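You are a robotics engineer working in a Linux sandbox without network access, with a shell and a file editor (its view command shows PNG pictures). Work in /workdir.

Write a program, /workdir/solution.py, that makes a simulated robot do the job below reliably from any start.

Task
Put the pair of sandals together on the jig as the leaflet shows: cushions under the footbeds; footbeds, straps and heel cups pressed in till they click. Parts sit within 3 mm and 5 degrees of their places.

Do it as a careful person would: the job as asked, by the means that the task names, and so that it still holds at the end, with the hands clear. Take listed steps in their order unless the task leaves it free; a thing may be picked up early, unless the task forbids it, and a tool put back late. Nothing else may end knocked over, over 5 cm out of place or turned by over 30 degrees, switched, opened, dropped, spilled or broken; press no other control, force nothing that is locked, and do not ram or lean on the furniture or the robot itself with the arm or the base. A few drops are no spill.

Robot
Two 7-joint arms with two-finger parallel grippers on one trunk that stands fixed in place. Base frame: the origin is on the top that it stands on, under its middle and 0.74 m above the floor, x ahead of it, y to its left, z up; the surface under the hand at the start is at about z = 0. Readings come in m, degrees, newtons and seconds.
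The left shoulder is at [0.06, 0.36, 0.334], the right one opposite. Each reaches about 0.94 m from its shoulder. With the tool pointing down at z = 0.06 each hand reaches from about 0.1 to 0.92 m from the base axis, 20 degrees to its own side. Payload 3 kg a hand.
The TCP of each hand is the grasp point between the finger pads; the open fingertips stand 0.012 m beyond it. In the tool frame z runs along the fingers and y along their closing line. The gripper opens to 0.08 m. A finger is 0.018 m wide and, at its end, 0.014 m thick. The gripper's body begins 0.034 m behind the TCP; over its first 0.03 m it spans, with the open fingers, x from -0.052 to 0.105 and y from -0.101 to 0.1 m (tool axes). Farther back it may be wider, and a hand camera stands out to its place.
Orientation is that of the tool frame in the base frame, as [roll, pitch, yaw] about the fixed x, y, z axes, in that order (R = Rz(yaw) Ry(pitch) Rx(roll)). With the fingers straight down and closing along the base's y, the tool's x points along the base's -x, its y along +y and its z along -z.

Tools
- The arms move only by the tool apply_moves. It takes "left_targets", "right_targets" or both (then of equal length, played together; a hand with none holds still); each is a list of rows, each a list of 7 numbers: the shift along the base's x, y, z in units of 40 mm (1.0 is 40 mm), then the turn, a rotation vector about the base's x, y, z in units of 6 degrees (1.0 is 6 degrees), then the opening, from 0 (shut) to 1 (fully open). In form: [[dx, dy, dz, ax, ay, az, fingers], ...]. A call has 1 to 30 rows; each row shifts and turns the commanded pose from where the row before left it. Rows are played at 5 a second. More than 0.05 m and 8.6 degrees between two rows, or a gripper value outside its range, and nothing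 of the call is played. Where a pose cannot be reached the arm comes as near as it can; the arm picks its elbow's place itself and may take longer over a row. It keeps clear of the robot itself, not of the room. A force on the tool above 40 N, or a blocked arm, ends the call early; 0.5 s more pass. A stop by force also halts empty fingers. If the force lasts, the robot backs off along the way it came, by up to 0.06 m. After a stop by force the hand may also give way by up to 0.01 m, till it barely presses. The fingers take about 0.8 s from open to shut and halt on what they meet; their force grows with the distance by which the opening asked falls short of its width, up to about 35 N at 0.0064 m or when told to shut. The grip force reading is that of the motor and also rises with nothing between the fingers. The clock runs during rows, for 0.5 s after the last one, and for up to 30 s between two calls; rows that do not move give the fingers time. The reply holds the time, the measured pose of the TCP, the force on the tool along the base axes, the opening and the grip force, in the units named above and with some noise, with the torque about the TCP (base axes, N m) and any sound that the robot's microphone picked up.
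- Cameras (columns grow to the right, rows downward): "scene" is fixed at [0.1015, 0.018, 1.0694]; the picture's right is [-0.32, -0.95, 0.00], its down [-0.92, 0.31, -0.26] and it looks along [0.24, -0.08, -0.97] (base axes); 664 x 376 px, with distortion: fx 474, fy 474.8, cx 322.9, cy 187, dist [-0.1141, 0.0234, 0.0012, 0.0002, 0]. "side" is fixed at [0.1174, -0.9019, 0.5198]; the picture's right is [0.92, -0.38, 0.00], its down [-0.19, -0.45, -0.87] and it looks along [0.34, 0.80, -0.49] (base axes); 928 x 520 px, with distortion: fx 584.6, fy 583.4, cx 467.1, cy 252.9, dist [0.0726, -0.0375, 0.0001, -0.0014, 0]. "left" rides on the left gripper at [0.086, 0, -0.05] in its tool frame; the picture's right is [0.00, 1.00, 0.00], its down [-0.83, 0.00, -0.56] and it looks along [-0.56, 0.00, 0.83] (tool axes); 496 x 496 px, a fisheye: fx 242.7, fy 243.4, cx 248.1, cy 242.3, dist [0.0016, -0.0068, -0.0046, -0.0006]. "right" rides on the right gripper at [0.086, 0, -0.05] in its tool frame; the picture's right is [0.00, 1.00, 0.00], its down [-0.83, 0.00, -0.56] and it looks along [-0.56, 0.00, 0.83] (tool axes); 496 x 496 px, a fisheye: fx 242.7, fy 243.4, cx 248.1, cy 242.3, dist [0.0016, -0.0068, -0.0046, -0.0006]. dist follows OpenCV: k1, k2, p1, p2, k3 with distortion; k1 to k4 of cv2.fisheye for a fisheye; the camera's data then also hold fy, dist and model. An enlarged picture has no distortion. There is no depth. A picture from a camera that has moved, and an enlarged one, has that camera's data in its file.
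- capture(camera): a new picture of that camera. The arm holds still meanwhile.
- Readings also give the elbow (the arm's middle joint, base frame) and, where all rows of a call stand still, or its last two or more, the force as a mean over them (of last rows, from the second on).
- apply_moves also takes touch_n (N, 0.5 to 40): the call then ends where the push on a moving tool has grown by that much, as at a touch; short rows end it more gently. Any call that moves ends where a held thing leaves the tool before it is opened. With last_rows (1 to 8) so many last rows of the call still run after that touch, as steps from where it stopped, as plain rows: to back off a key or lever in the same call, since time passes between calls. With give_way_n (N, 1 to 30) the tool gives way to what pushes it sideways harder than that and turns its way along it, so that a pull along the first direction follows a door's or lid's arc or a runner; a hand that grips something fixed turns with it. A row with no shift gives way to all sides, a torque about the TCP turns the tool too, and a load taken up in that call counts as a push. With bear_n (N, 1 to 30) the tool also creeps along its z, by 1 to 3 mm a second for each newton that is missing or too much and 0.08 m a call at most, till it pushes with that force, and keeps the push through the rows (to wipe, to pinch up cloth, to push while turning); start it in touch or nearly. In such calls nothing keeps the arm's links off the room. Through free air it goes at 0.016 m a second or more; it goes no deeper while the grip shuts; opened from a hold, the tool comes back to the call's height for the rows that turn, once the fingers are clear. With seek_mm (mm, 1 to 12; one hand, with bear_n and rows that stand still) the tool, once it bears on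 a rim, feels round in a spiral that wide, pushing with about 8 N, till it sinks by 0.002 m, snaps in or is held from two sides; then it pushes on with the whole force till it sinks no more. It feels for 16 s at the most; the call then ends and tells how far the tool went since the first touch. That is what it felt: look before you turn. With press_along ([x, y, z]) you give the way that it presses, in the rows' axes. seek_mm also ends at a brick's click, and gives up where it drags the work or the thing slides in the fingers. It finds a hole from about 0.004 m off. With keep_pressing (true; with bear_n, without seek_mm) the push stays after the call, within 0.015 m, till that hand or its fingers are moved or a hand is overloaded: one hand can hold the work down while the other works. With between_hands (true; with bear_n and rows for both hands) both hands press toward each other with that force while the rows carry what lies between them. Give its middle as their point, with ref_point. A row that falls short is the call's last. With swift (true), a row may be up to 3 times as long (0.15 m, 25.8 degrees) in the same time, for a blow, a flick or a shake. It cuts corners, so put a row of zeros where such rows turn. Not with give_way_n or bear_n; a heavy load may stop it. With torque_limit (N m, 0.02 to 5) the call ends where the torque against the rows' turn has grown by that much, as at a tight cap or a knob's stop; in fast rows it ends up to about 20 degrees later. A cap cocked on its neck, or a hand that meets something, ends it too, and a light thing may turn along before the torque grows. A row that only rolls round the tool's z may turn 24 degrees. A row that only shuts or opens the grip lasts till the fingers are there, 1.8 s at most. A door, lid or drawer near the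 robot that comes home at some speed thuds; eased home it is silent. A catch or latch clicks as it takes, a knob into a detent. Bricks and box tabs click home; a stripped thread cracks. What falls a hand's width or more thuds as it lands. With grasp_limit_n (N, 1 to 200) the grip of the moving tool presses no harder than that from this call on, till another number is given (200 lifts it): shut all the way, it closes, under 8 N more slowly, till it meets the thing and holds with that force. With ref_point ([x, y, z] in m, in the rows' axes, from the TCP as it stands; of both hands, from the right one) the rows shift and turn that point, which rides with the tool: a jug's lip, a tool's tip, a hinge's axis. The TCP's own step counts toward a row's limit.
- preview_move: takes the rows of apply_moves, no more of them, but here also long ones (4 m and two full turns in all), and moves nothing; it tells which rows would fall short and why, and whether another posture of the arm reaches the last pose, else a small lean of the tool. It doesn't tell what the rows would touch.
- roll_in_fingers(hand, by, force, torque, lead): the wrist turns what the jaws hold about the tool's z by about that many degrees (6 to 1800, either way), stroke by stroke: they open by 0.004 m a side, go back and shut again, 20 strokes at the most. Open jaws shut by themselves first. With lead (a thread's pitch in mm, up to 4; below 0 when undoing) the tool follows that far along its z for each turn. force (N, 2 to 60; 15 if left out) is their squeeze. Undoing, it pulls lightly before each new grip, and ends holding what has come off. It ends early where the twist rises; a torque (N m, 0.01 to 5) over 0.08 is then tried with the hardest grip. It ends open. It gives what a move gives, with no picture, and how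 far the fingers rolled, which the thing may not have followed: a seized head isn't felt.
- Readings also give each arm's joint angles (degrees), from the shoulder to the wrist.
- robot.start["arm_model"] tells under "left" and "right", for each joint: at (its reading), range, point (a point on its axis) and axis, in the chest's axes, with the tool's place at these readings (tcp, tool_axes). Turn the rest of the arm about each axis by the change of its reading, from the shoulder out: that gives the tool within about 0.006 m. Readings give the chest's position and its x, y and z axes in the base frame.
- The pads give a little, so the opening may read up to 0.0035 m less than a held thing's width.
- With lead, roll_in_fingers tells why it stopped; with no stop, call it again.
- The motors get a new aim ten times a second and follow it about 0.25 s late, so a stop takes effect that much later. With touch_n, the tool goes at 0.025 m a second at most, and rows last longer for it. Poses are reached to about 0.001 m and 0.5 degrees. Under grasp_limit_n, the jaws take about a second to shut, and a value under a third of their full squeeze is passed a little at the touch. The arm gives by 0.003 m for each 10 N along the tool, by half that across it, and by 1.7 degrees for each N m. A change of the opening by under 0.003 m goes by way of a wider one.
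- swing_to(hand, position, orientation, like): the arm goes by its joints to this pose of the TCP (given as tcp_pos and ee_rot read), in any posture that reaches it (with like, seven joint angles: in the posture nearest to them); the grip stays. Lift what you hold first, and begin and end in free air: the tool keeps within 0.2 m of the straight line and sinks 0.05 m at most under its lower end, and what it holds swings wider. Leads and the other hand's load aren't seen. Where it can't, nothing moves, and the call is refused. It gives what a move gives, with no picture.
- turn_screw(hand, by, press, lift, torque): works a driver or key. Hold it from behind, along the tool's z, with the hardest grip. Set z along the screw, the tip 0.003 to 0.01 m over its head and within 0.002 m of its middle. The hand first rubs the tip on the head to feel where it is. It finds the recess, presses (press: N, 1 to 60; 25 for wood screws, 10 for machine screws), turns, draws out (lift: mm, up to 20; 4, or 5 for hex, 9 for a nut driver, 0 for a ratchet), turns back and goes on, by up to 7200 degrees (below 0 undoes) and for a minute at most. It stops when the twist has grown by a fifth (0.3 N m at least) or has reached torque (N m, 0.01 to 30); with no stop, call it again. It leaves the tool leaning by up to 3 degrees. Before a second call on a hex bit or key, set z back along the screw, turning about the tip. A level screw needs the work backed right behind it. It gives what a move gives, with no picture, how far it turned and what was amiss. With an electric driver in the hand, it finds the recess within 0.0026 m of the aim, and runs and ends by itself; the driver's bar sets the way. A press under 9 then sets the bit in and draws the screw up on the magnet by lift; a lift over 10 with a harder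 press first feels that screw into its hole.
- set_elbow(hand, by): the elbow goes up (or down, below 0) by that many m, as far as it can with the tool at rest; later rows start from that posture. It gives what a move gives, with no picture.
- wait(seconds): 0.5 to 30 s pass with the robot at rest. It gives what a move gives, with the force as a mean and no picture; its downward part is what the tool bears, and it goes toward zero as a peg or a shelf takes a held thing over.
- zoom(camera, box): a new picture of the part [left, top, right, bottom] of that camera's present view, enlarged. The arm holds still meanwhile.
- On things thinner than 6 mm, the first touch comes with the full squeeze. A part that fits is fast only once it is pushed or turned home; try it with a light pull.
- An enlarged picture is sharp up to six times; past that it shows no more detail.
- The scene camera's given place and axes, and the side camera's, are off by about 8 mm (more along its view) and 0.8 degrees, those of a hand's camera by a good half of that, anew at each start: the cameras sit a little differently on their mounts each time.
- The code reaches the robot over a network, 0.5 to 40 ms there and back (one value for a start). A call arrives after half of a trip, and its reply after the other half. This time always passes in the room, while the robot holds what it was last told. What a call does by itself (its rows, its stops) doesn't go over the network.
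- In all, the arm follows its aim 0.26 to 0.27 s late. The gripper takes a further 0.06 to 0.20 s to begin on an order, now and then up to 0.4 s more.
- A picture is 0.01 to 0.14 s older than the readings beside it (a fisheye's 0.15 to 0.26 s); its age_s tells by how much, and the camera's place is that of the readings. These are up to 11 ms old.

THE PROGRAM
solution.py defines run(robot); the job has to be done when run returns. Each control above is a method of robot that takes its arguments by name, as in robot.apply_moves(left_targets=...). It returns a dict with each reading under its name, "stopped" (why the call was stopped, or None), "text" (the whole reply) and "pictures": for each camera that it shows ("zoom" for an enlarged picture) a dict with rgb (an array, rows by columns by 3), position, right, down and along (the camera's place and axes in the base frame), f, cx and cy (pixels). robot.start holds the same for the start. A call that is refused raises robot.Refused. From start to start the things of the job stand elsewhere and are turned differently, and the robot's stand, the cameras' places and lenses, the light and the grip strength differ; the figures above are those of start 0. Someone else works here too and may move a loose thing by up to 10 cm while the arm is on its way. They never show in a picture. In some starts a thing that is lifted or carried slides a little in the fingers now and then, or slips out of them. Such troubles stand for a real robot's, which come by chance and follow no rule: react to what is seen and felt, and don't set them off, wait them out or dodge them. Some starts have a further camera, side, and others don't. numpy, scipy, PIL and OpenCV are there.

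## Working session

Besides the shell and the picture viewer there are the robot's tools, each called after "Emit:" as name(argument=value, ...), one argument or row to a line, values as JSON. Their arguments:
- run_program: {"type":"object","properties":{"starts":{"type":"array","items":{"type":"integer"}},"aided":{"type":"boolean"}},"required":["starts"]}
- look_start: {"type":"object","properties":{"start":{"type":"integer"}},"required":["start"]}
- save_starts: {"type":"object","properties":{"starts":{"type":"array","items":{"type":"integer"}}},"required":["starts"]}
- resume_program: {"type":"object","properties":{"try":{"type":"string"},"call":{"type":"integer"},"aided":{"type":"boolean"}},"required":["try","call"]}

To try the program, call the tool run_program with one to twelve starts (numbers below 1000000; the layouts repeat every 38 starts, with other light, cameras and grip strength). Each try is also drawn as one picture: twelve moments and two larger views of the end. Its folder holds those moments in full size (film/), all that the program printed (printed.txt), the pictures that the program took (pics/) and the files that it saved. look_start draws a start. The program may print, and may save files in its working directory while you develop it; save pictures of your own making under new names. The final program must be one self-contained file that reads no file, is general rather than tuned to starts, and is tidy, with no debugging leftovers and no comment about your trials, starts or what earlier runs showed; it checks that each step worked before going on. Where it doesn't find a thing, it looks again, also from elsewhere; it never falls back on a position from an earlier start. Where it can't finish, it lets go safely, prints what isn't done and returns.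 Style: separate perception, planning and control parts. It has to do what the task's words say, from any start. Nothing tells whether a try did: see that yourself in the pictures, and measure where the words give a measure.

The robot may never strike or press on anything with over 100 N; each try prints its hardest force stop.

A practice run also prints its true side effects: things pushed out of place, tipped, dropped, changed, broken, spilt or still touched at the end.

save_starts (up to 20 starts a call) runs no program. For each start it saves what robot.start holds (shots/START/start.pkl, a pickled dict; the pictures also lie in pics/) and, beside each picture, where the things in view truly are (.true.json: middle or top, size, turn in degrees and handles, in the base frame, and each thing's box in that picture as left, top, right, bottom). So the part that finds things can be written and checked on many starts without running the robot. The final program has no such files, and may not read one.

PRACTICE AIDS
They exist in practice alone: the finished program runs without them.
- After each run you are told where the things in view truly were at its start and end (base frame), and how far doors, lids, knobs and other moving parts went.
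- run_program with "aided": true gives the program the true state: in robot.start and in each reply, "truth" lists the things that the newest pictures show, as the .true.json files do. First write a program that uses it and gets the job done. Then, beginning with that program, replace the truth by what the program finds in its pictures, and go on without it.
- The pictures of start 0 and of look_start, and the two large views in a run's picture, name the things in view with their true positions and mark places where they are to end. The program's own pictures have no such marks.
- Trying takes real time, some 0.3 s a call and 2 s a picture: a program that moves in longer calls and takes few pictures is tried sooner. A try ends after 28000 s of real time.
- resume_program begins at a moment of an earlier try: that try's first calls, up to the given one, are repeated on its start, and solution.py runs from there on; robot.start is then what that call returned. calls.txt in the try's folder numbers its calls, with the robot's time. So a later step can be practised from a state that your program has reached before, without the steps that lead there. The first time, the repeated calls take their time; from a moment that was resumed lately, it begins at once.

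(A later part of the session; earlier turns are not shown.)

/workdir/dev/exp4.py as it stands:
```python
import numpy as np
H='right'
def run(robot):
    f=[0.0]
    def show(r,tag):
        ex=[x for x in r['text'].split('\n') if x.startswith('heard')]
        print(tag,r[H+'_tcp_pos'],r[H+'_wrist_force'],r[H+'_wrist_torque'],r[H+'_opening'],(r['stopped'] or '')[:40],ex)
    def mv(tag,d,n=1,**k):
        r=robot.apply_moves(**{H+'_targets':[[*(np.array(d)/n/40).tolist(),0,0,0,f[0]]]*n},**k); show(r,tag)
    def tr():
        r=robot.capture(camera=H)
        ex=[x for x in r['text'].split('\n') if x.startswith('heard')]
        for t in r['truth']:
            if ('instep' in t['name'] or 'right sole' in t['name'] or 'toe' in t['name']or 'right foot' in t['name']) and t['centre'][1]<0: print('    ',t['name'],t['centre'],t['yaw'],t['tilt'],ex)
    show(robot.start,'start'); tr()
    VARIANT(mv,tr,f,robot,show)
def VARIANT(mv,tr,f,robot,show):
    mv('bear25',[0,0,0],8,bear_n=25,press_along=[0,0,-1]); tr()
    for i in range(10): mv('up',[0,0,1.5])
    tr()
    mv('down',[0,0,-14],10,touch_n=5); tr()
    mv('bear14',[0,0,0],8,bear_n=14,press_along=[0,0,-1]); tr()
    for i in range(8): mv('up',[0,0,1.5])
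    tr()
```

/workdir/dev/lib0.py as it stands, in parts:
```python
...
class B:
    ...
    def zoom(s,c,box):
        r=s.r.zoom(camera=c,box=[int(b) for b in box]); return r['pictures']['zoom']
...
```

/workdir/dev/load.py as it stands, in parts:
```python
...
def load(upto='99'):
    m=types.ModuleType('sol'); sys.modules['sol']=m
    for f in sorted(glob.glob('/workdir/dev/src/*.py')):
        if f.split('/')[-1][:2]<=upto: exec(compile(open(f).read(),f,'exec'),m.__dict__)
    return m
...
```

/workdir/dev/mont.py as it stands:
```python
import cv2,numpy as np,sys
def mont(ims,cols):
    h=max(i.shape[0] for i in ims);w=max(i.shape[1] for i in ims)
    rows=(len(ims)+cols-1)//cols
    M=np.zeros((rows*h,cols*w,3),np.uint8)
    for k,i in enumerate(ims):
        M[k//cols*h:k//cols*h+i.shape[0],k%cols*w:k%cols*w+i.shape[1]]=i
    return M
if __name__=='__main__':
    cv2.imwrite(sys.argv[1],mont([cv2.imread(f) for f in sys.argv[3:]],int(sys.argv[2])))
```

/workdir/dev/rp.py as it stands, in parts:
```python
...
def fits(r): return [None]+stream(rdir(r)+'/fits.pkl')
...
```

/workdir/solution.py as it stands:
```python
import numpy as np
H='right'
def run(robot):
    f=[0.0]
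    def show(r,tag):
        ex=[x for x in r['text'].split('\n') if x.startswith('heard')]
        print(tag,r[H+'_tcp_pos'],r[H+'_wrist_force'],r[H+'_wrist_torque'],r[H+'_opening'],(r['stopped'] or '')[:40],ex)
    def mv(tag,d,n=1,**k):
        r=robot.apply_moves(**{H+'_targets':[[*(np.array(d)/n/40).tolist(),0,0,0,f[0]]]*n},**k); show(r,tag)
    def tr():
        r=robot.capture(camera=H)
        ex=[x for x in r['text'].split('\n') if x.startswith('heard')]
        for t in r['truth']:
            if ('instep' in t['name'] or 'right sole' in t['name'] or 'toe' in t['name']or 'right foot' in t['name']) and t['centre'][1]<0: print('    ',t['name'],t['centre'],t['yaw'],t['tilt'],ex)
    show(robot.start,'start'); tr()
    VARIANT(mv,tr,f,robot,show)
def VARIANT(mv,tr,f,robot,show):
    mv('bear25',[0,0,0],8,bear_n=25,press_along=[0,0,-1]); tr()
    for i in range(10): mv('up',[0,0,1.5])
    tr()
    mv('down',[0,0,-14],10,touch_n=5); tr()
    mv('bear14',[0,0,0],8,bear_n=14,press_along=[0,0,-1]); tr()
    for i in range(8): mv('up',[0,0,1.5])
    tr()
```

Emit:
resume_program(
  try="032_start27",
  call=563,
  aided=true,
)

```text
start 27: the program ran to its end; ended at 644 s after 27 calls; force stops 0; side effects: sp instep right is still touched; sp bed right does not stay where it was left; picture: runs/033_start27/film.png
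truly, at the start (base frame, m): sandal jig middle [0.335, 0.01, 0.016], turned -90.0 degrees; left sandal sole middle [0.322, 0.189, 0.014], turned 2.0 degrees; heel cushion middle [0.167, 0.13, 0.005], turned 159.0 degrees; ball cushion middle [0.493, 0.377, 0.005], turned -152.0 degrees; right sandal sole middle [0.336, -0.167, 0.014], turned -4.0 degrees; heel cushion middle [0.398, -0.348, 0.005], turned 101.0 degrees; ball cushion middle [0.191, -0.18, 0.005], turned -24.0 degrees; left footbed middle [0.325, 0.282, 0.004], turned 0.0 degrees; toe strap middle [0.474, 0.264, 0.022], turned -65.0 degrees; instep strap middle [0.569, 0.308, 0.028], turned -43.0 degrees; ankle strap middle [0.457, 0.172, 0.032], turned 19.0 degrees; heel cup middle [0.354, 0.378, 0.026], turned 19.0 degrees; right footbed middle [0.334, -0.264, 0.004], turned -1.0 degrees; toe strap middle [0.489, -0.314, 0.022], turned 0.0 degrees; instep strap middle [0.124, -0.235, 0.008], turned 64.0 degrees; ankle strap middle [0.497, -0.128, 0.032], turned -15.0 degrees
truly, at the end (base frame, m): sandal jig middle [0.335, 0.01, 0.016], turned -90.0 degrees; left sandal sole middle [0.343, 0.065, 0.035], turned 0.0 degrees; heel cushion middle [0.285, 0.065, 0.036], turned 160.0 degrees; ball cushion middle [0.383, 0.065, 0.036], turned 148.0 degrees; right sandal sole middle [0.341, -0.046, 0.04], turned 0.0 degrees; heel cushion middle [0.284, -0.046, 0.04], turned 161.0 degrees; ball cushion middle [0.381, -0.046, 0.042], turned 5.0 degrees; left footbed middle [0.343, 0.065, 0.045], turned -1.0 degrees; toe strap middle [0.385, 0.065, 0.052], turned 0.0 degrees; instep strap middle [0.343, 0.065, 0.058], turned 0.0 degrees; ankle strap middle [0.457, 0.172, 0.032], turned 19.0 degrees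; heel cup middle [0.354, 0.378, 0.026], turned 19.0 degrees; right footbed middle [0.341, -0.046, 0.052], turned 0.0 degrees; toe strap middle [0.383, -0.046, 0.058], turned 0.0 degrees; instep strap middle [0.344, -0.046, 0.066], turned 0.0 degrees; ankle strap middle [0.497, -0.128, 0.032], turned -15.0 degrees
   instep strap [0.346, -0.046, 0.058] 0.0 8 []
bear25 [0.3586, -0.0458, 0.064] [-1.8, -5.1, 23.4] [-0.09, 0.2, 0.02] 0.0548  []
     right footbed [0.344, -0.046, 0.045] 0.0 0 []
     toe strap [0.385, -0.046, 0.052] 0.0 0 []
     instep strap [0.347, -0.046, 0.058] 0.0 11 []
up [0.3589, -0.0454, 0.0639] [0.4, -1.8, 19.8] [-0.08, 0.13, -0.01] 0.0548  ['heard: pop']
up [0.3589, -0.0454, 0.064] [0.9, 1.3, 14.9] [-0.04, 0.07, -0.04] 0.0548  []
up [0.3587, -0.0454, 0.0641] [3.0, -0.4, 10.5] [-0.08, -0.03, 0.01] 0.0548  []
up [0.3586, -0.0455, 0.0642] [2.7, 0.0, 7.8] [-0.05, -0.08, 0.02] 0.0548  []
up [0.3573, -0.046, 0.0642] [2.1, 0.0, 3.1] [0.03, -0.09, 0.07] 0.0548  []
up [0.3573, -0.0459, 0.0642] [0.8, -0.7, 3.1] [-0.01, -0.06, -0.02] 0.0548  []
up [0.3568, -0.0459, 0.0649] [0.4, -0.3, -0.9] [0.0, -0.04, 0.01] 0.0548  []
up [0.3567, -0.046, 0.0667] [0.7, 0.6, -1.3] [0.01, -0.1, 0.02] 0.0548  []
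up [0.357, -0.046, 0.069] [0.9, 0.0, -1.3] [0.0, -0.1, -0.03] 0.0548  []
up [0.357, -0.0458, 0.0708] [1.1, -0.2, -1.6] [-0.01, -0.03, -0.01] 0.0548  []
     right footbed [0.342, -0.046, 0.051] 0.0 1 []
     toe strap [0.384, -0.046, 0.055] 0.0 1 []
     instep strap [0.346, -0.046, 0.065] 0.0 10 []
down [0.3569, -0.0456, 0.0683] [3.4, 0.7, 0.4] [0.02, -0.11, 0.06] 0.0548 stopped in row 5 (right hand): the force []
     right footbed [0.342, -0.046, 0.049] 0.0 2 []
     toe strap [0.384, -0.046, 0.053] 0.0 2 []
     instep strap [0.346, -0.046, 0.063] 0.0 10 []
bear14 [0.3565, -0.0463, 0.0642] [-0.4, 0.3, 13.4] [-0.04, 0.06, -0.03] 0.0548  ['heard: snap']
     right footbed [0.342, -0.046, 0.045] 0.0 0 []
     toe strap [0.384, -0.046, 0.052] 0.0 0 []
     instep strap [0.345, -0.046, 0.058] 0.0 10 []
up [0.3564, -0.0464, 0.0643] [1.2, 1.5, 6.3] [0.0, -0.01, -0.08] 0.0548  ['heard: pop']
up [0.3563, -0.0463, 0.0644] [1.8, -0.6, 4.0] [-0.01, -0.04, 0.01] 0.0548  []
up [0.3562, -0.0463, 0.0646] [2.5, 0.8, 2.0] [0.02, -0.09, -0.04] 0.0548  []
up [0.3562, -0.0462, 0.0653] [1.0, 0.1, 0.4] [0.0, -0.03, -0.04] 0.0548  []
up [0.3561, -0.0464, 0.0676] [0.5, -0.2, -1.5] [-0.02, -0.03, -0.05] 0.0548  []
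up [0.356, -0.0463, 0.0687] [1.7, 0.5, -1.6] [0.0, -0.11, -0.01] 0.0548  []
up [0.3556, -0.0462, 0.0697] [2.2, 0.6, -1.6] [-0.03, -0.16, -0.02] 0.0548  []
up [0.3555, -0.0459, 0.0716] [0.8, 0.5, -1.6] [0.01, -0.03, 0.02] 0.0548  []
     right footbed [0.341, -0.046, 0.052] 0.0 1 []
     toe strap [0.383, -0.046, 0.058] 0.0 2 []
     instep strap [0.344, -0.046, 0.066] 0.0 8 []
```

```bash
cd /workdir/dev; cat rp.py | head -60; cat > endtruth.py <<'E'
import pickle,sys,glob,numpy as np
def loadall(p):
    out=[]
    with open(p,'rb') as f:
        while True:
            try: out.append(pickle.load(f))
            except EOFError: return out
SEAT={'heel cushion':(-58,1),'ball cushion':(40,1),'footbed':(0,10),'toe strap':(42,16.5),'instep strap':(0,22.3),'ankle strap':(-40,26.8),'heel cup':(-77.5,20.5)}
for pat in sys.argv[1:]:
  for r in sorted(glob.glob(f'/workdir/runs/{pat}*')):
    try: F=loadall(r+'/fits.pkl')
    except Exception as e: continue
    last={}
    for f in F:
        T=f['truth'] or []
        soles=[t for t in T if 'sole' in t['name'] and t['centre'][2]>.03]
        for s in soles:
            for t in T:
                n=t['name'].replace('left ','').replace('right ','')
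                if n in SEAT:
                    a=np.radians(s['yaw']); R=np.array([[np.cos(a),np.sin(a),0],[-np.sin(a),np.cos(a),0],[0,0,1]])
                    d=R@(np.array(t['centre'])-s['centre'])*1000-(SEAT[n][0],0,SEAT[n][1])
                    if np.linalg.norm(d)<8: last[s['name'][0]+' '+n]=(d.round(0),t['tilt'],(t['yaw']-s['yaw']+90)%180-90)
    print(r[-11:],' | '.join(f"{k[:7]} {d.astype(int)} t{t} y{y:.0f}" for k,(d,t,y) in last.items() if (t>1 or np.abs(d).max()>1 or (abs(y)>2 and 'cush' not in k))),len(last))
E
timeout 300 python3 endtruth.py 032 031 030
```

```text
from data import *
from mont import mont
import glob
def stream(f):
    out=[]
    with open(f,'rb') as h:
        try:
            while 1: out.append(pickle.load(h))
        except EOFError: return out
def rdir(r): return sorted(glob.glob(f'/workdir/runs/{r}' if '_' in str(r) else f'/workdir/runs/*_start{r}'))[-1]
class Views:
    def __init__(s,r): s.D=stream(rdir(r)+'/views.pkl')
    def __len__(s): return len(s.D)
    def __getitem__(s,no):
        d=dict(s.D[no-1]); v=View.__new__(View); v.__dict__.update(d); v.rgb=cv2.imdecode(d['jpg'],1)[...,::-1].copy(); v.eye=Eye(); v.eye.correction=d['corr']; v.eye.cast=d['cast']; return v
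def fits(r): return [None]+stream(rdir(r)+'/fits.pkl')
def scene(r,tag='0'):
    d=pickle.load(open(rdir(r)+f'/scene_{tag}.pkl','rb')); sc=Scene(); sc.things=[Thing(KN[n],p,m) for n,p,m,b in d['things']]
    for t,x in zip(sc.things,d['things']): t.base=None if x[3] is None else sc.things[x[3]]
    if tag[0]=='t': e=pickle.load(open(rdir(r)+'/scene_0.pkl','rb')); d.update(obstacles=e['obstacles'],bare=e['bare'])
    sc.obstacles=d['obstacles'].astype(float); sc.bare=d['bare'].astype(float)
    return {h:Chain(d['model'][h],d['chest']) for h in HANDS},sc
032_start18  13
032_start19  13
/032_start2  13
032_start27 r footb [1 0 2] t0 y0 10
032_start31  13
032_start32  13
032_start34  13
032_start36  4
032_start37  13
/032_start6  13
/032_start7  2
/032_start8  13
031_start15  13
031_start17  13
031_start21  13
031_start25  13
031_start27  12
031_start29  13
031_start30  13
/031_start8  2
```

```bash
cd /workdir; python3 - <<'E'
s=open('dev/exp4.py').read().split('def VARIANT')[0]
open('dev/exp4.py','w').write(s)
open('solution.py','w').write(s+'''
def VARIANT(mv,tr,f,robot,show):
    f[0]=65/80
    mv('open',[0,0,0]); tr()
    robot.zoom(camera='right',box=[130,130,370,370])
    mv('back',[-3,0,0]); tr()
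    f[0]=0
    mv('shut',[0,0,0]); tr()
    mv('bear8',[0,0,0],8,bear_n=8,press_along=[0,0,-1]); tr()
    for i in range(5): mv('back',[-1,0,0]); tr()
    mv('bear14',[0,0,0],8,bear_n=14,press_along=[0,0,-1]); tr()
    for i in range(8): mv('up',[0,0,1.5])
    tr()
''')
E
sed -i "s/if ('instep' in t\['name'\] or 'right sole' in t\['name'\] or 'toe' in t\['name'\]or 'right foot' in t\['name'\])/if ('instep' in t['name'] or 'right foot' in t['name'] and t['centre'][2]>.0455)/" solution.py
```

```text
(no output)
```

Emit:
resume_program(
  try="032_start27",
  call=563,
  aided=true,
)

```text
start 27: the program ran to its end; ended at 644 s after 31 calls; force stops 0; side effects: sp instep right is still touched; sp ballpad right does not stay where it was left; sp toe right does not stay where it was left; picture: runs/034_start27/film.png
truly, at the start (base frame, m): sandal jig middle [0.335, 0.01, 0.016], turned -90.0 degrees; left sandal sole middle [0.322, 0.189, 0.014], turned 2.0 degrees; heel cushion middle [0.167, 0.13, 0.005], turned 159.0 degrees; ball cushion middle [0.493, 0.377, 0.005], turned -152.0 degrees; right sandal sole middle [0.336, -0.167, 0.014], turned -4.0 degrees; heel cushion middle [0.398, -0.348, 0.005], turned 101.0 degrees; ball cushion middle [0.191, -0.18, 0.005], turned -24.0 degrees; left footbed middle [0.325, 0.282, 0.004], turned 0.0 degrees; toe strap middle [0.474, 0.264, 0.022], turned -65.0 degrees; instep strap middle [0.569, 0.308, 0.028], turned -43.0 degrees; ankle strap middle [0.457, 0.172, 0.032], turned 19.0 degrees; heel cup middle [0.354, 0.378, 0.026], turned 19.0 degrees; right footbed middle [0.334, -0.264, 0.004], turned -1.0 degrees; toe strap middle [0.489, -0.314, 0.022], turned 0.0 degrees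; instep strap middle [0.124, -0.235, 0.008], turned 64.0 degrees; ankle strap middle [0.497, -0.128, 0.032], turned -15.0 degrees
truly, at the end (base frame, m): sandal jig middle [0.335, 0.01, 0.016], turned -90.0 degrees; left sandal sole middle [0.343, 0.065, 0.035], turned 0.0 degrees; right sandal sole middle [0.341, -0.046, 0.04], turned 0.0 degrees; left footbed middle [0.343, 0.065, 0.045], turned -1.0 degrees; toe strap middle [0.385, 0.065, 0.052], turned 0.0 degrees; instep strap middle [0.343, 0.065, 0.058], turned 0.0 degrees; ankle strap middle [0.457, 0.172, 0.032], turned 19.0 degrees; heel cup middle [0.354, 0.378, 0.026], turned 19.0 degrees; right footbed middle [0.341, -0.046, 0.05], turned 0.0 degrees; toe strap middle [0.382, -0.046, 0.059], turned 0.0 degrees; instep strap middle [0.343, -0.046, 0.065], turned 0.0 degrees; ankle strap middle [0.497, -0.128, 0.032], turned -15.0 degrees; leaflet middle [0.634, 0.01, 0.133], turned -90.0 degrees
start [0.3574, -0.0462, 0.0653] [-1.6, -3.9, 15.2] [-0.02, 0.09, 0.0] 0.0544  []
     instep strap [0.346, -0.046, 0.058] 0.0 8 []
open [0.3576, -0.0461, 0.0658] [-0.1, 0.6, -0.4] [-0.01, 0.0, -0.01] 0.0657  ['heard: pop']
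     right footbed [0.343, -0.046, 0.047] 0.0 0 []
     instep strap [0.345, -0.046, 0.06] 0.0 6 []
back [0.3535, -0.0466, 0.061] [-1.0, 0.5, 0.1] [0.01, 0.04, -0.02] 0.0657  []
     right footbed [0.343, -0.046, 0.047] 0.0 0 []
     instep strap [0.345, -0.046, 0.06] 0.0 6 []
shut [0.3536, -0.0465, 0.0611] [0.1, 0.0, -0.5] [0.0, 0.02, 0.0] 0.0549  []
     right footbed [0.343, -0.046, 0.047] 0.0 0 []
     instep strap [0.345, -0.046, 0.06] 0.0 6 []
bear8 [0.3541, -0.0462, 0.0592] [-1.8, -0.5, 6.9] [-0.06, 0.02, 0.0] 0.0549  ['heard: snap']
     instep strap [0.346, -0.046, 0.058] 0.0 6 []
back [0.354, -0.0462, 0.0593] [0.0, -0.3, 5.9] [0.05, 0.02, 0.01] 0.0549  []
     instep strap [0.346, -0.046, 0.058] 0.0 6 []
back [0.3539, -0.0462, 0.0593] [2.4, -1.1, 5.6] [-0.03, -0.02, -0.01] 0.0549  []
     instep strap [0.345, -0.046, 0.058] 0.0 6 []
back [0.3537, -0.0461, 0.0592] [3.6, -1.6, 7.5] [-0.05, -0.03, 0.03] 0.0549  []
     instep strap [0.345, -0.046, 0.058] 0.0 6 []
back [0.3532, -0.0463, 0.0591] [4.4, 0.7, 7.9] [-0.01, -0.04, 0.03] 0.0549  []
     instep strap [0.345, -0.046, 0.058] 0.0 6 []
back [0.3524, -0.0463, 0.0594] [5.0, 0.0, 6.8] [-0.04, -0.03, 0.01] 0.0549  []
     instep strap [0.344, -0.046, 0.058] 0.0 6 []
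bear14 [0.3523, -0.0461, 0.0592] [2.5, -2.1, 14.1] [-0.03, 0.01, 0.07] 0.0549  []
     instep strap [0.344, -0.046, 0.058] 0.0 6 []
up [0.3525, -0.0462, 0.0593] [4.7, -1.1, 8.8] [-0.04, -0.04, 0.04] 0.0549  []
up [0.3516, -0.0462, 0.0594] [4.8, -1.8, 3.4] [-0.01, -0.09, 0.04] 0.0549  []
up [0.3514, -0.0462, 0.0597] [6.3, -0.6, 0.0] [0.02, -0.15, 0.06] 0.0549  []
up [0.3516, -0.0464, 0.0612] [4.4, 0.2, 0.6] [0.01, -0.17, 0.02] 0.0549  []
up [0.3513, -0.0463, 0.0619] [4.7, 0.2, -0.1] [0.0, -0.16, 0.0] 0.0549  []
up [0.3511, -0.0462, 0.064] [5.8, -0.8, 0.2] [-0.04, -0.22, 0.01] 0.0549  []
up [0.3511, -0.0462, 0.0646] [4.2, 0.9, -1.0] [0.01, -0.15, 0.03] 0.0549  []
up [0.3509, -0.0462, 0.0661] [3.0, 0.2, 0.0] [-0.03, -0.14, 0.01] 0.0549  []
     right footbed [0.341, -0.046, 0.05] 0.0 3 []
     instep strap [0.343, -0.046, 0.065] 0.0 6 []
```

```bash
cd /workdir; grep -h -B9 -A32 "heard: pop" runs/032_start31/dev.txt | grep -E "#|heard|bear" | cut -c1-200; echo; grep -h -B9 -A32 "heard: pop" runs/031_start21/dev.txt | grep -E "#|heard|bear" | cut -c1-200; echo; sed -n 436,447p runs/032_start27/dev.txt | cut -c1-200;  sed -n 480,483p runs/032_start27/dev.txt | cut -c1-200; cd dev; timeout 100 python3 - <<'E'
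from rp import *
F=fits('032_start27')
for n in list(range(94,125)):
    T=F[n]['truth'] or []
    print(n,F[n]['who'][:7],[(t['name'][:8],(np.array(t['centre'])*1000).round().astype(int).tolist(),t['tilt']) for t in T if t['centre'][1]<0 and t['centre'][1]>-.08 and any(k in t['name'] for k in('sole','footbed','instep'))])
E
```

```text
  620.5   #92 measure_load toe strap e0.78 c0.93 s0.90 d [-0.2  0.1  0.2  0.1  0.1  0. ] TRUE-err [0.1 0.4 0.4] yaw 0.0 tilt 0.3/1 
  620.5   #93 track right sole e0.88 c0.76 s0.83 d [-0.  -0.2  0.1 -0.  -0.  -0.1] TRUE-err [-0.6 -0.2  0.3] yaw 0.0 tilt 0.1/0 
  624.1   #94 measure_load toe strap e0.78 c0.93 s0.91 d [-0.2  0.1  0.2  0.  -0.   0.1] TRUE-err [-0.6  0.   0.6] yaw 0.1 tilt 0.4/1 
  624.1   #95 track right sole e0.86 c0.71 s0.65 d [-0.1 -0.3  0.  -0.   0.  -0.1] TRUE-err [-0.7 -0.5  0.4] yaw -0.1 tilt 0.1/0 
  629.1     apply 11x [ -0.1  -0.4 -18. ] f0 {'touch_n': 5} [0.384, -0.2464, 0.0584] F [0.3, 0.3, 0.8] op 0.0698 row 10 (right hand): TOUCH ['heard: snap'] 
  630.0     apply 1x [0. 0. 0.] f80  [0.383, -0.2459, 0.0584] F [0.5, 0.6, 0.0] op 0.0801  ['heard: pop'] 
  641.1   #96 track toe strap e0.88 c0.81 s1.00 d [-1.4  0.2 -1.5  0.   0.  -0.3] TRUE-err [-0.2  0.5 -1.6] yaw -0.4 tilt 0.1/0 
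  645.0   #97 track toe strap e0.84 c0.88 s1.00 d [-0.3 -0.1  0.3 -0.   0.  -0.3] TRUE-err [-0.5  0.5 -1.2] yaw -0.6 tilt 0.1/0 
  650.3   #98 measure_load toe strap e0.81 c0.92 s0.92 d [ 0.6 -0.2  0.3 -0.2 -0.2 -0. ] TRUE-err [-0.6 -0.4 -0.9] yaw -0.6 tilt 0.3/0 
  656.5   #99 measure_load toe strap e0.81 c0.90 s0.90 d [-0.2 -0.1  0.3 -0.  -0.  -0.3] TRUE-err [ 0.3 -0.2 -0.3] yaw -0.4 tilt 0.2/0 
  656.5   #100 track right sole e0.88 c0.77 s0.78 d [-0.8  0.  -0.2 -0.  -0.   0.1] TRUE-err [-0.5  0.6  0.2] yaw -0.0 tilt 0.1/0 
  660.0   #101 measure_load toe strap e0.86 c0.88 s0.89 d [-0.2  0.3  0.2  0.2  0.1  0.1] TRUE-err [0.3 0.5 0.1] yaw -0.7 tilt 0.3/0 
  660.0   #102 track right sole e0.88 c0.68 s0.51 d [ 0.  -0.   0.1 -0.   0.  -0.1] TRUE-err [-0.4  0.5  0.2] yaw -0.1 tilt 0.1/0 
  664.4     apply 11x [ -0.5   0.2 -17.2] f0 {'touch_n': 5} [0.3851, -0.2458, 0.0571] F [0.1, -0.1, -0.3] op 0.07 row 11 (left hand): TOUCH ['heard: snap'] 
  672.6   #103 track instep strap e0.83 c0.96 s1.00 d [-0.  0. -0.  0.  0.  0.] TRUE-err [-0.1  0.3 -0.4] yaw 0.3 tilt 0.0/0 

  796.7   #97 measure_load*1 toe strap e0.66 c0.67 s0.94 d [-1.4 -0.5 -3.1 -0.9  5.9 -0.1] TRUE-err [0.4 0.  0.4] yaw 0.1 tilt 5.6/2 
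  796.7   #98 track right sole e0.90 c0.80 s0.74 d [ 0.9 -0.   0.   0.  -0.  -0.1] TRUE-err [-0.1 -0.5  0.2] yaw -0.1 tilt 0.1/0 
  801.0   #99 measure_load toe strap e0.68 c0.77 s0.96 d [ 0.  -0.1  0.1  0.1  0.5  0.1] TRUE-err [0.5 0.1 1.1] yaw -0.2 tilt 0.7/3 
  801.0   #100 track right sole e0.89 c0.76 s0.65 d [-0.1 -0.1 -0.  -0.   0.   0. ] TRUE-err [-0.2 -0.6  0.2] yaw -0.0 tilt 0.1/0 
  805.4     apply 11x [ -0.4   0.2 -17.2] f0 {'touch_n': 5} [0.3833, -0.3471, 0.061] F [1.1, 0.2, 1.5] op 0.0701 row 10 (right hand): TOUCH ['heard: snap'] 
  806.3     apply 1x [0. 0. 0.] f80  [0.3833, -0.3471, 0.061] F [0.0, 0.3, -0.5] op 0.0802  ['heard: pop'] 
  818.2   #101 track toe strap e0.83 c0.83 s1.00 d [-0.4 -1.2 -1.5  0.   0.  -0.4] TRUE-err [-0.7  0.1 -1.7] yaw -0.4 tilt 0.1/0 
  821.4   #102 track toe strap e0.79 c0.94 s0.96 d [-0.3 -0.   0.2  0.   0.  -0. ] TRUE-err [-1.   0.1 -1.5] yaw -0.4 tilt 0.1/0 
  830.4   #103 measure_load toe strap e0.82 c0.93 s0.90 d [-0.  -0.   0.7 -0.1  0.2  0.1] TRUE-err [-0.7  0.4 -0.7] yaw -0.3 tilt 0.2/0 
  836.6   #104 measure_load toe strap e0.80 c0.91 s0.91 d [-0.3 -0.2  0.2 -0.  -0.4 -0.2] TRUE-err [ 0.6 -0.2 -0.4] yaw -0.0 tilt 0.7/0 
  836.6   #105 track right sole e0.89 c0.76 s0.80 d [-1.  -1.  -0.4 -0.  -0.  -0.5] TRUE-err [-0.2 -0.6 -0.2] yaw -0.5 tilt 0.1/0 
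  840.1   #106 measure_load toe strap e0.84 c0.92 s0.91 d [-0.   0.1 -0.   0.2  0.2  0. ] TRUE-err [ 0.2 -0.2  0.1] yaw -0.5 tilt 0.2/0 
  840.1   #107 track right sole e0.87 c0.71 s0.56 d [ 0.3 -0.  -0.   0.   0.  -0. ] TRUE-err [ 0.  -0.6 -0.2] yaw -0.5 tilt 0.1/0 
  843.9     apply 11x [  0.2   0.2 -18.3] f0 {'touch_n': 5} [0.3852, -0.3469, 0.0567] F [-0.2, 2.1, -0.1] op 0.07 row 11 (left hand): TOUCH ['heard: snap'] 

  672.1     apply 13x [ -0.1   0.7 -60.9] f0 {'touch_n': 6} [0.3532, -0.0448, 0.0824] F [0.0, 0.3, 0.0] op 0.0544   
  673.1   #105 measure_load instep strap e0.89 c0.73 s0.69 d [-0.1 -0.   0.3 -0.1  0.   0.1] TRUE-err [ 0.3  0.3 -0.5] yaw -0.0 tilt 0.2/0 
  673.1   #106 track right sole e0.69 c0.56 s0.24 d [-0.1  0.2  0.1  0.  -0.   0. ] TRUE-err [ 0.5  0.6 -0.3] yaw 0.0 tilt 0.0/0 
  674.1     apply 1x [-0.9 -0.8 -3.1] f0  [0.3517, -0.0457, 0.0801] F [-0.3, -0.4, -0.4] op 0.0544   
  674.9     apply 1x [ 0.6  0.2 -0.7] f0  [0.3531, -0.0448, 0.0787] F [1.0, -0.7, -1.2] op 0.0544   
  675.6     apply 1x [-0.8 -0.7  0.7] f0  [0.3519, -0.0457, 0.0801] F [0.9, 1.0, -0.4] op 0.0544   
  677.8     apply 11x [  0.4   0.2 -18.2] f0 {'touch_n': 5} [0.3518, -0.0453, 0.0671] F [0.4, 0.0, -0.4] op 0.0544 row 8 (right hand): TOUCH ['heard: snap'] 
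  679.9     apply 8x [0. 0. 0.] f0 {'bear_n': 14} [0.3521, -0.0452, 0.0666] F [-2.7, -2.2, 14.4] op 0.0544   
  681.0     apply 2x [ 0.2 -0.3 15.8] f0  [0.3513, -0.046, 0.0785] F [0.0, 0.3, -1.8] op 0.0544   
  682.1   #107 measure_load*37 instep strap e0.29 c0.06 s0.88 d [ 31.9  -0.5   3.7  -0.6 -52.5  -1. ] TRUE-err [ 9.2 -0.  -6.8] yaw -1.5 tilt 52.4/0 
  684.8     apply 3x [ 0.   0.  65.2] f0  [0.3508, -0.0465, 0.1433] F [0.4, 0.9, -1.4] op 0.0544   
  684.8 SETBACK in insert : the instep strap can't be made out in the fingers [  -2.   21.   39.  128.   14.   69. -149.]
  752.1   #116 track right sole e0.14 c0.11 s0.73 d [-4.1  0.5 -0.2 -0.  -0.   0.7] TRUE-err [ -4.6   0.1 -66.5] yaw 0.7 tilt 0.0/1 
  755.1     apply 11x [  0.3  -0.2 -50.3] f0 {'touch_n': 6} [0.3425, -0.045, 0.0748] F [-0.1, -0.7, -1.3] op 0.0548   
  756.1   #117 measure_load instep strap e0.67 c0.80 s0.92 d [ 0.2 -0.2 -0.1 -0.1 -0.1 -0. ] TRUE-err [-0.7 -0.1  0.3] yaw 0.6 tilt 0.4/0 
  756.1   #118 track right sole e0.31 c0.31 s0.46 d [-1.4  0.1  0.1 -0.   0.   0.1] TRUE-err [ -1.9  -0.3 -16.2] yaw 1.1 tilt 0.0/0 
94 track [('right sa', [343, -46, 35], 0), ('right fo', [343, -46, 45], 0), ('instep s', [343, -46, 71], 0)]
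95 measure [('right sa', [341, -46, 41], 1), ('right fo', [341, -46, 57], 1), ('instep s', [343, -47, 69], 4)]
96 track [('right sa', [341, -46, 41], 1), ('right fo', [341, -46, 56], 1), ('instep s', [343, -47, 69], 4)]
97 measure [('right sa', [342, -46, 35], 0), ('right fo', [343, -46, 46], 0), ('instep s', [339, -45, 123], 11)]
98 measure [('right sa', [342, -46, 35], 0), ('right fo', [343, -46, 46], 0)]
99 track [('right sa', [342, -46, 35], 0), ('right fo', [343, -46, 46], 0)]
100 track [('right sa', [342, -46, 35], 0), ('right fo', [343, -46, 46], 0)]
101 track [('right sa', [342, -46, 35], 0), ('right fo', [343, -46, 46], 0)]
102 measure [('right sa', [342, -46, 35], 0), ('right fo', [343, -46, 46], 0)]
103 measure [('right sa', [342, -46, 35], 0), ('right fo', [343, -46, 46], 0), ('instep s', [343, -46, 134], 0)]
104 track [('right sa', [342, -46, 35], 0), ('right fo', [343, -46, 46], 0), ('instep s', [343, -46, 134], 0)]
105 measure [('right sa', [342, -46, 35], 0), ('right fo', [343, -45, 46], 0), ('instep s', [343, -45, 74], 0)]
106 track [('right sa', [342, -46, 35], 0), ('right fo', [343, -45, 46], 0), ('instep s', [343, -45, 74], 0)]
107 measure [('right sa', [342, -46, 47], 0), ('right fo', [342, -46, 58], 0), ('instep s', [342, -46, 69], 0)]
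108 measure [('right sa', [341, -46, 111], 0), ('right fo', [342, -46, 122], 0), ('instep s', [341, -46, 134], 0)]
109 measure []
110 track []
111 study*2 []
112 track []
113 track []
114 measure []
115 measure [('right sa', [343, -45, 101], 1), ('right fo', [343, -45, 112], 1), ('instep s', [343, -45, 124], 1)]
116 track [('right sa', [343, -45, 101], 1), ('right fo', [343, -45, 112], 1), ('instep s', [343, -45, 124], 1)]
117 measure [('right sa', [343, -45, 51], 0), ('right fo', [343, -45, 62], 0), ('instep s', [343, -45, 73], 0)]
118 track [('right sa', [343, -45, 51], 0), ('right fo', [343, -45, 62], 0), ('instep s', [343, -45, 73], 0)]
119 measure [('right sa', [343, -44, 44], 1), ('right fo', [343, -44, 58], 2), ('instep s', [343, -44, 69], 1)]
120 track [('right sa', [343, -44, 44], 1), ('right fo', [343, -44, 58], 2), ('instep s', [343, -44, 69], 1)]
121 measure [('right sa', [343, -45, 45], 1), ('right fo', [343, -45, 57], 1), ('instep s', [343, -46, 68], 1)]
122 track [('right sa', [343, -45, 45], 1), ('right fo', [343, -45, 57], 1), ('instep s', [343, -46, 68], 1)]
123 measure [('right sa', [343, -45, 92], 1), ('right fo', [343, -45, 103], 1), ('instep s', [343, -45, 115], 1)]
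124 measure []
```

```bash
cd /workdir; python3 - <<'E'
import glob,re
for f in sorted(glob.glob('runs/02[5-9]*/dev.txt')+glob.glob('runs/03[0-2]*/dev.txt')):
    if '032_start27' in f: continue
    L=open(f).read().split('\n'); kind=''
    for i,l in enumerate(L):
        if 'step ====' in l: kind=l.split('======== ')[1].split(' real')[0]
        if ' pick ' in l and 'tilt' in l: tilt=re.search(r'hold (.*) cost',l).group(1)
        if 'bear_n' in l:
            def p(s):
                m=re.search(r'(\[-?\d\.\d+, -?\d\.\d+, -?\d\.\d+\]) F (\[.*?\])',s); return (eval(m.group(1)),m.group(2)) if m else None
            j=i-2
            while not p(L[j]): j-=1
            a,b,c=p(L[j]),p(L[i-1]),p(l)
            if not b: continue
            print(f[5:16],kind,tilt,'plunge',[round(1000*(y-x),1) for x,y in zip(a[0],b[0])],'T' if 'TOUCH' in L[i-1] else '-','bear',[round(1000*(y-x),1) for x,y in zip(b[0],c[0])],c[1],'SNAP' if 'snap' in l else '')
E
grep -h "heard" runs/0[23]*/dev.txt | grep -o "heard.*" | sort | uniq -c
```

```text
026_start0/ instep strap -1 (0, 0, 24.9375) tilt 0 plunge [0.3, 0.4, -13.1] T bear [0.4, 0.2, -0.1] [-2.6, -3.5, 14.0] 
026_start0/ instep strap -1 (0, 0, 24.9375) tilt 0 plunge [0.2, 0.2, -13.1] T bear [0.0, 0.2, 0.0] [-0.2, -5.7, 16.0] 
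026_start0/ instep strap -1 (0, 0, 24.9375) tilt 0 plunge [-0.8, 0.1, -13.7] T bear [0.2, 0.2, -0.1] [-2.7, -3.4, 13.6] 
026_start0/ instep strap -1 (0, 0, 24.9375) tilt 0 plunge [0.5, -0.3, -13.0] T bear [0.4, 0.3, -0.3] [-2.8, -4.0, 13.8] 
026_start0/ instep strap -1 (0, 0, 24.9375) tilt 0 plunge [-0.4, 0.9, -12.8] T bear [0.2, 0.0, -0.1] [-3.2, -1.3, 12.6] 
026_start1/ toe strap 1 (0, 0, 23.5) tilt 0 plunge [0.5, -0.2, -14.1] T bear [0.0, 0.3, -0.1] [-3.7, 1.3, 16.4] SNAP
026_start12 heel cup -1 (-6, 0, 29) tilt 0 plunge [-0.4, -0.6, -13.3] T bear [1.4, -0.3, -2.0] [3.9, 3.6, 13.0] SNAP
026_start12 heel cup 1 (-6, 0, 29) tilt 0 plunge [0.1, 1.0, -13.5] T bear [0.8, -0.4, -2.1] [1.0, 1.2, 11.5] SNAP
031_start21 instep strap -1 [ 0.  0. 25.] w56 tilt 0 plunge [-0.7, -0.4, -12.1] T bear [0.5, -0.1, -1.3] [-1.5, 6.5, 14.7] SNAP
      7 heard: pop'] 
      1 heard: snap', 'hardest press of base, trunk or arm so far: 44 N'] 
    218 heard: snap'] 
      1 heard: thud', 'hardest press of base, trunk or arm so far: 44 N'] 
     15 heard: thud'] 
      1 heard: thud'] [ 50.  54.  20.  58. -19.  63.  80.]
```

```bash
cd /workdir; awk '/step ======== instep strap -1/{p=1} /step ======== instep strap 1/{p=0} p' runs/026_start0/dev.txt | grep -E "#|heard|bear|touch_n|SETBACK|pick" | cut -c1-190 | head -24; grep -h -A3 "bear_n" runs/026_start12/dev.txt | head -0
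```

```text
  568.2 pick right instep strap at [ 0.54 -0.41  0.03] hold (0, 0, 24.9375) tilt 0 cost 0.9 lift 0.064
  575.4   #95 track instep strap e0.79 c0.95 s1.00 d [-0.2  0.5  0.2  0.   0.  -0.2] TRUE-err [-0.5  0.3 -0.2] yaw -0.5 tilt 0.0/0 
  577.9   #96 track instep strap e0.82 c0.96 s1.00 d [-0.1  0.   0.1  0.   0.   0.1] TRUE-err [-0.6  0.3 -0.1] yaw -0.4 tilt 0.0/0 
  579.7     apply 5x [ -0.2  -0.2 -20.6] f70 {'touch_n': 6} [0.5407, -0.4119, 0.0292] F [0.5, 0.4, 0.0] op 0.0698   
  585.0   #97 measure_load instep strap e0.84 c0.93 s0.88 d [-0.6  0.   0.5 -0.3 -0.1  0.1] TRUE-err [-0.8  0.8  0.4] yaw 0.4 tilt 0.4/0 
  590.8   #98 measure_load instep strap e0.82 c0.90 s0.88 d [ 0.  -0.1  0.1 -0.2 -0.3  0. ] TRUE-err [-0.2  1.1 -0. ] yaw -0.2 tilt 0.6/1 
  590.8   #99 track left sole e0.89 c0.80 s0.71 d [-0.6 -0.   0.2 -0.  -0.   0.1] TRUE-err [-0.2  0.2  0.3] yaw 0.1 tilt 0.2/0 
  594.2   #100 measure_load instep strap e0.88 c0.87 s0.88 d [ 0.  -0.1  0.  -0.   0.2  0. ] TRUE-err [-0.4  0.8  0.6] yaw 0.3 tilt 0.3/0 
  594.2   #101 track left sole e0.89 c0.74 s0.48 d [-0.2 -0.2 -0.  -0.   0.  -0. ] TRUE-err [-0.4  0.   0.3] yaw 0.1 tilt 0.2/0 
  598.7     apply 11x [  0.1   0.1 -17.5] f0 {'touch_n': 5} [0.3437, -0.0342, 0.0596] F [0.5, 0.4, 0.0] op 0.0547 row 10 (right hand): TOUCH  
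  600.8     apply 8x [0. 0. 0.] f0 {'bear_n': 14} [0.3441, -0.034, 0.0595] F [-2.6, -3.5, 14.0] op 0.0547   
  602.8   #102 measure_load instep strap e0.88 c0.85 s0.88 d [ 0.1  0.1 -0.  -0.1  0.  -0.1] TRUE-err [0.6 0.1 0.4] yaw -0.0 tilt 0.3/0 
  602.8   #103 track left sole e0.90 c0.71 s0.45 d [-0.9  0.  -0.1 -0.   0.  -0.1] TRUE-err [-0.3  0.   0.2] yaw -0.0 tilt 0.2/0 
  607.3     apply 11x [ -0.2  -0.1 -17.1] f0 {'touch_n': 5} [0.341, -0.0344, 0.0706] F [-1.2, -0.2, 0.1] op 0.0547 row 3 (right hand): TOUCH  
  609.0   #104 measure_load instep strap e0.87 c0.86 s0.88 d [ 0.1 -0.3 -0.  -0.   0.   0.1] TRUE-err [-0.2  0.5 -0. ] yaw 0.0 tilt 0.6/1 
  609.0   #105 track left sole e0.88 c0.73 s0.47 d [ 0.1 -0.5  0.   0.   0.  -0.2] TRUE-err [-0.2  0.6  0.2] yaw -0.2 tilt 0.2/0 
  614.1     apply 11x [ -0.2  -0.2 -17.3] f0 {'touch_n': 5} [0.3437, -0.0344, 0.0594] F [0.7, -0.4, -0.4] op 0.0547 row 10 (right hand): TOUCH  
  616.2     apply 8x [0. 0. 0.] f0 {'bear_n': 14} [0.3437, -0.0342, 0.0594] F [-0.2, -5.7, 16.0] op 0.0547   
  618.2   #106 measure_load instep strap e0.88 c0.85 s0.86 d [-0.  -0.3 -0.2  0.   0.  -0.2] TRUE-err [0.2 0.1 0.3] yaw -0.2 tilt 0.2/0 
  618.2   #107 track left sole e0.90 c0.72 s0.46 d [-0.6  0.1 -0.1 -0.  -0.   0. ] TRUE-err [ 0.2 -0.3  0.1] yaw -0.1 tilt 0.2/0 
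  622.4     apply 11x [ -0.5  -0.1 -17.9] f0 {'touch_n': 5} [0.3416, -0.0336, 0.0595] F [0.7, 0.3, 0.5] op 0.0547 row 10 (right hand): TOUCH  
  624.5     apply 8x [0. 0. 0.] f0 {'bear_n': 14} [0.3418, -0.0334, 0.0594] F [-2.7, -3.4, 13.6] op 0.0547   
  626.5   #108 measure_load instep strap e0.89 c0.85 s0.88 d [-0.2  0.4 -0.1  0.   0.   0.2] TRUE-err [0.2 0.9 0.1] yaw 0.3 tilt 0.3/1 
  626.5   #109 track left sole e0.89 c0.68 s0.47 d [-0.6  0.5 -0.   0.   0.   0. ] TRUE-err [-0.4  0.2  0. ] yaw -0.1 tilt 0.2/0 
```

```bash
cd /workdir; grep -E "step ====|heard|SETBACK" runs/026_start0/dev.txt | tail -22 | cut -c1-190; awk '/step ======== instep strap -1/{p=1} /step ======== instep strap 1/{p=0} p' runs/026_start0/dev.txt | grep -E "heard|bear|touch_n|SETBACK|pick" | cut -c1-190 | tail -12; cd dev;  timeout 100 python3 - <<'E'
from rp import *
F=fits('026_start0')
for n in (99,103,109,115):
    T=F[n]['truth'] or []
    print(n,F[n]['who'][:7],[(t['name'][:8],(np.array(t['centre'])*1000).round().astype(int).tolist(),t['tilt']) for t in T if t['centre'][2]>.03])
E
```

```text
  201.4 step ======== right sole 1 real 230 cpu 60
  225.7 step ======== heel cushion -1 real 253 cpu 61
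  257.8 step ======== ball cushion -1 real 282 cpu 63
  293.3 step ======== heel cushion 1 real 321 cpu 66
  336.7 step ======== ball cushion 1 real 355 cpu 68
  362.4 SETBACK in insert : the ball cushion slipped out of the fingers [ 15.   6.  14. 149.  -5.  39.  -2.]
  405.5 step ======== left footbed -1 real 406 cpu 73
  439.2     apply 8x [ -0.1   0.1 -13.8] f0 {'touch_n': 5} [0.3222, -0.0327, 0.0559] F [0.2, 0.5, 1.1] op 0.0418 row 8 (right hand): TOUCH ['heard: snap'] 
  443.4 step ======== right footbed 1 real 437 cpu 74
  462.1 SETBACK in pick : the arm falls short of a pose [ 58.  67.  26.  57. -12.  62.  82.]
  486.0     apply 8x [ -0.2   0.5 -13.7] f0 {'touch_n': 5} [0.3231, -0.1454, 0.0557] F [0.4, 0.5, 1.6] op 0.0416 row 8 (left hand): TOUCH ['heard: snap'] 
  490.1 step ======== toe strap -1 real 475 cpu 75
  535.0     apply 11x [  0.3   0.2 -17.8] f0 {'touch_n': 5} [0.3862, -0.0341, 0.0577] F [0.7, 0.0, 1.0] op 0.0697 row 10 (right hand): TOUCH ['heard: snap'] 
  539.2 step ======== toe strap 1 real 512 cpu 76
  564.0     apply 11x [ -0.1   0.3 -16.9] f0 {'touch_n': 5} [0.3862, -0.1457, 0.0573] F [-1.2, -0.4, 0.2] op 0.0697 row 10 (right hand): TOUCH ['heard: snap'] 
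  568.2 step ======== instep strap -1 real 537 cpu 77
  659.6 SETBACK in insert : it doesn't go into its place [ 49.   3.  -0. 151.   0.  26.  49.]
  710.6     apply 11x [  0.1   0.2 -17.5] f0 {'touch_n': 5} [0.3427, -0.0349, 0.0591] F [0.1, 0.5, 1.1] op 0.0546 row 10 (left hand): TOUCH ['heard: snap'] 
  714.8 step ======== instep strap 1 real 669 cpu 83
  748.0     apply 11x [ -0.4  -0.1 -17.6] f0 {'touch_n': 5} [0.3434, -0.1453, 0.059] F [-0.2, -0.1, 0.0] op 0.0549 row 11 (left hand): TOUCH ['heard: snap'] 
  752.2 step ======== ankle strap -1 real 699 cpu 84
  752.2 SETBACK in step : the ankle strap couldn't be put in [ 56.  26.   3. 114.  14.  48.  47.]
  630.9     apply 11x [  0.2  -0.4 -17.4] f0 {'touch_n': 5} [0.3417, -0.035, 0.0597] F [0.6, 0.3, 0.6] op 0.0547 row 10 (right hand): TOUCH  
  633.0     apply 8x [0. 0. 0.] f0 {'bear_n': 14} [0.3421, -0.0347, 0.0594] F [-2.8, -4.0, 13.8] op 0.0547   
  641.6     apply 11x [  0.3  -0.4 -17.7] f0 {'touch_n': 5} [0.3401, -0.0344, 0.0708] F [0.0, 0.1, 0.9] op 0.0547 row 3 (right hand): TOUCH  
  646.9     apply 11x [  0.1   0.4 -17. ] f0 {'touch_n': 5} [0.3426, -0.0349, 0.0596] F [0.1, -0.1, 0.6] op 0.0547 row 10 (right hand): TOUCH  
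  649.0     apply 8x [0. 0. 0.] f0 {'bear_n': 14} [0.3428, -0.0349, 0.0595] F [-3.2, -1.3, 12.6] op 0.0547   
  653.1     apply 11x [  0.3   0.3 -17.9] f0 {'touch_n': 5} [0.3388, -0.0359, 0.0708] F [0.4, -0.2, 1.2] op 0.0547 row 3 (right hand): TOUCH  
  658.4     apply 11x [ -0.    0.2 -16.9] f0 {'touch_n': 5} [0.3438, -0.0352, 0.0703] F [-1.4, -0.4, 2.6] op 0.0547 row 3 (right hand): TOUCH  
  659.6 SETBACK in insert : it doesn't go into its place [ 49.   3.  -0. 151.   0.  26.  49.]
  670.7     apply 7x [ -0.2  -0.6 -13.5] f0 {'touch_n': 4} [0.36, -0.3888, 0.0296] F [-0.3, -0.2, 0.4] op 0.0547 row 7 (right hand): TOUCH  
  676.5 pick left instep strap at [0.51 0.16 0.03] hold (0, 0, 24.9375) tilt 0 cost 1.8 lift 0.064
  692.4     apply 5x [  0.5  -0.1 -20.6] f70 {'touch_n': 6} [0.5093, 0.1586, 0.0292] F [0.6, -0.9, 0.2] op 0.0695   
  710.6     apply 11x [  0.1   0.2 -17.5] f0 {'touch_n': 5} [0.3427, -0.0349, 0.0591] F [0.1, 0.5, 1.1] op 0.0546 row 10 (left hand): TOUCH ['heard: snap'] 
99 track [('left san', [344, -34, 35], 0), ('heel cus', [287, -34, 36], 0), ('ball cus', [384, -34, 36], 0), ('right sa', [344, -145, 35], 0), ('heel cus', [286, -144, 36], 0), ('ball cus', [384, -145, 36], 180), ('left foo', [345, -34, 45], 0), ('toe stra', [386, -146, 52], 0), ('ankle st', [499, -57, 32], 0), ('right fo', [345, -145, 45], 0), ('toe stra', [386, -34, 52], 0), ('instep s', [344, -35, 122], 1), ('ankle st', [497, -129, 32], 0)]
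103 track [('left san', [343, -34, 35], 0), ('heel cus', [286, -34, 36], 0), ('ball cus', [383, -34, 36], 0), ('right sa', [344, -145, 35], 0), ('heel cus', [286, -144, 36], 0), ('ball cus', [384, -145, 36], 180), ('left foo', [344, -34, 45], 0), ('toe stra', [386, -146, 52], 0), ('ankle st', [499, -57, 32], 0), ('right fo', [345, -145, 45], 0), ('toe stra', [385, -34, 52], 0), ('instep s', [342, -34, 68], 0), ('ankle st', [497, -129, 32], 0)]
109 track [('left san', [342, -34, 35], 0), ('heel cus', [284, -34, 36], 0), ('ball cus', [382, -34, 36], 0), ('right sa', [344, -145, 35], 0), ('heel cus', [286, -144, 36], 0), ('ball cus', [384, -145, 36], 180), ('left foo', [343, -34, 45], 0), ('toe stra', [386, -146, 52], 0), ('ankle st', [499, -57, 32], 0), ('right fo', [345, -145, 45], 0), ('toe stra', [384, -34, 52], 0), ('instep s', [341, -35, 69], 1), ('ankle st', [497, -129, 32], 0)]
115 track [('left san', [342, -35, 37], 2), ('heel cus', [285, -35, 38], 2), ('ball cus', [382, -36, 38], 2), ('right sa', [344, -145, 35], 0), ('heel cus', [286, -144, 36], 0), ('ball cus', [384, -145, 36], 180), ('left foo', [343, -36, 47], 2), ('toe stra', [386, -145, 52], 0), ('ankle st', [499, -57, 32], 0), ('right fo', [345, -145, 45], 0), ('toe stra', [384, -37, 53], 2), ('instep s', [342, -36, 69], 0), ('ankle st', [497, -129, 32], 0)]
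```

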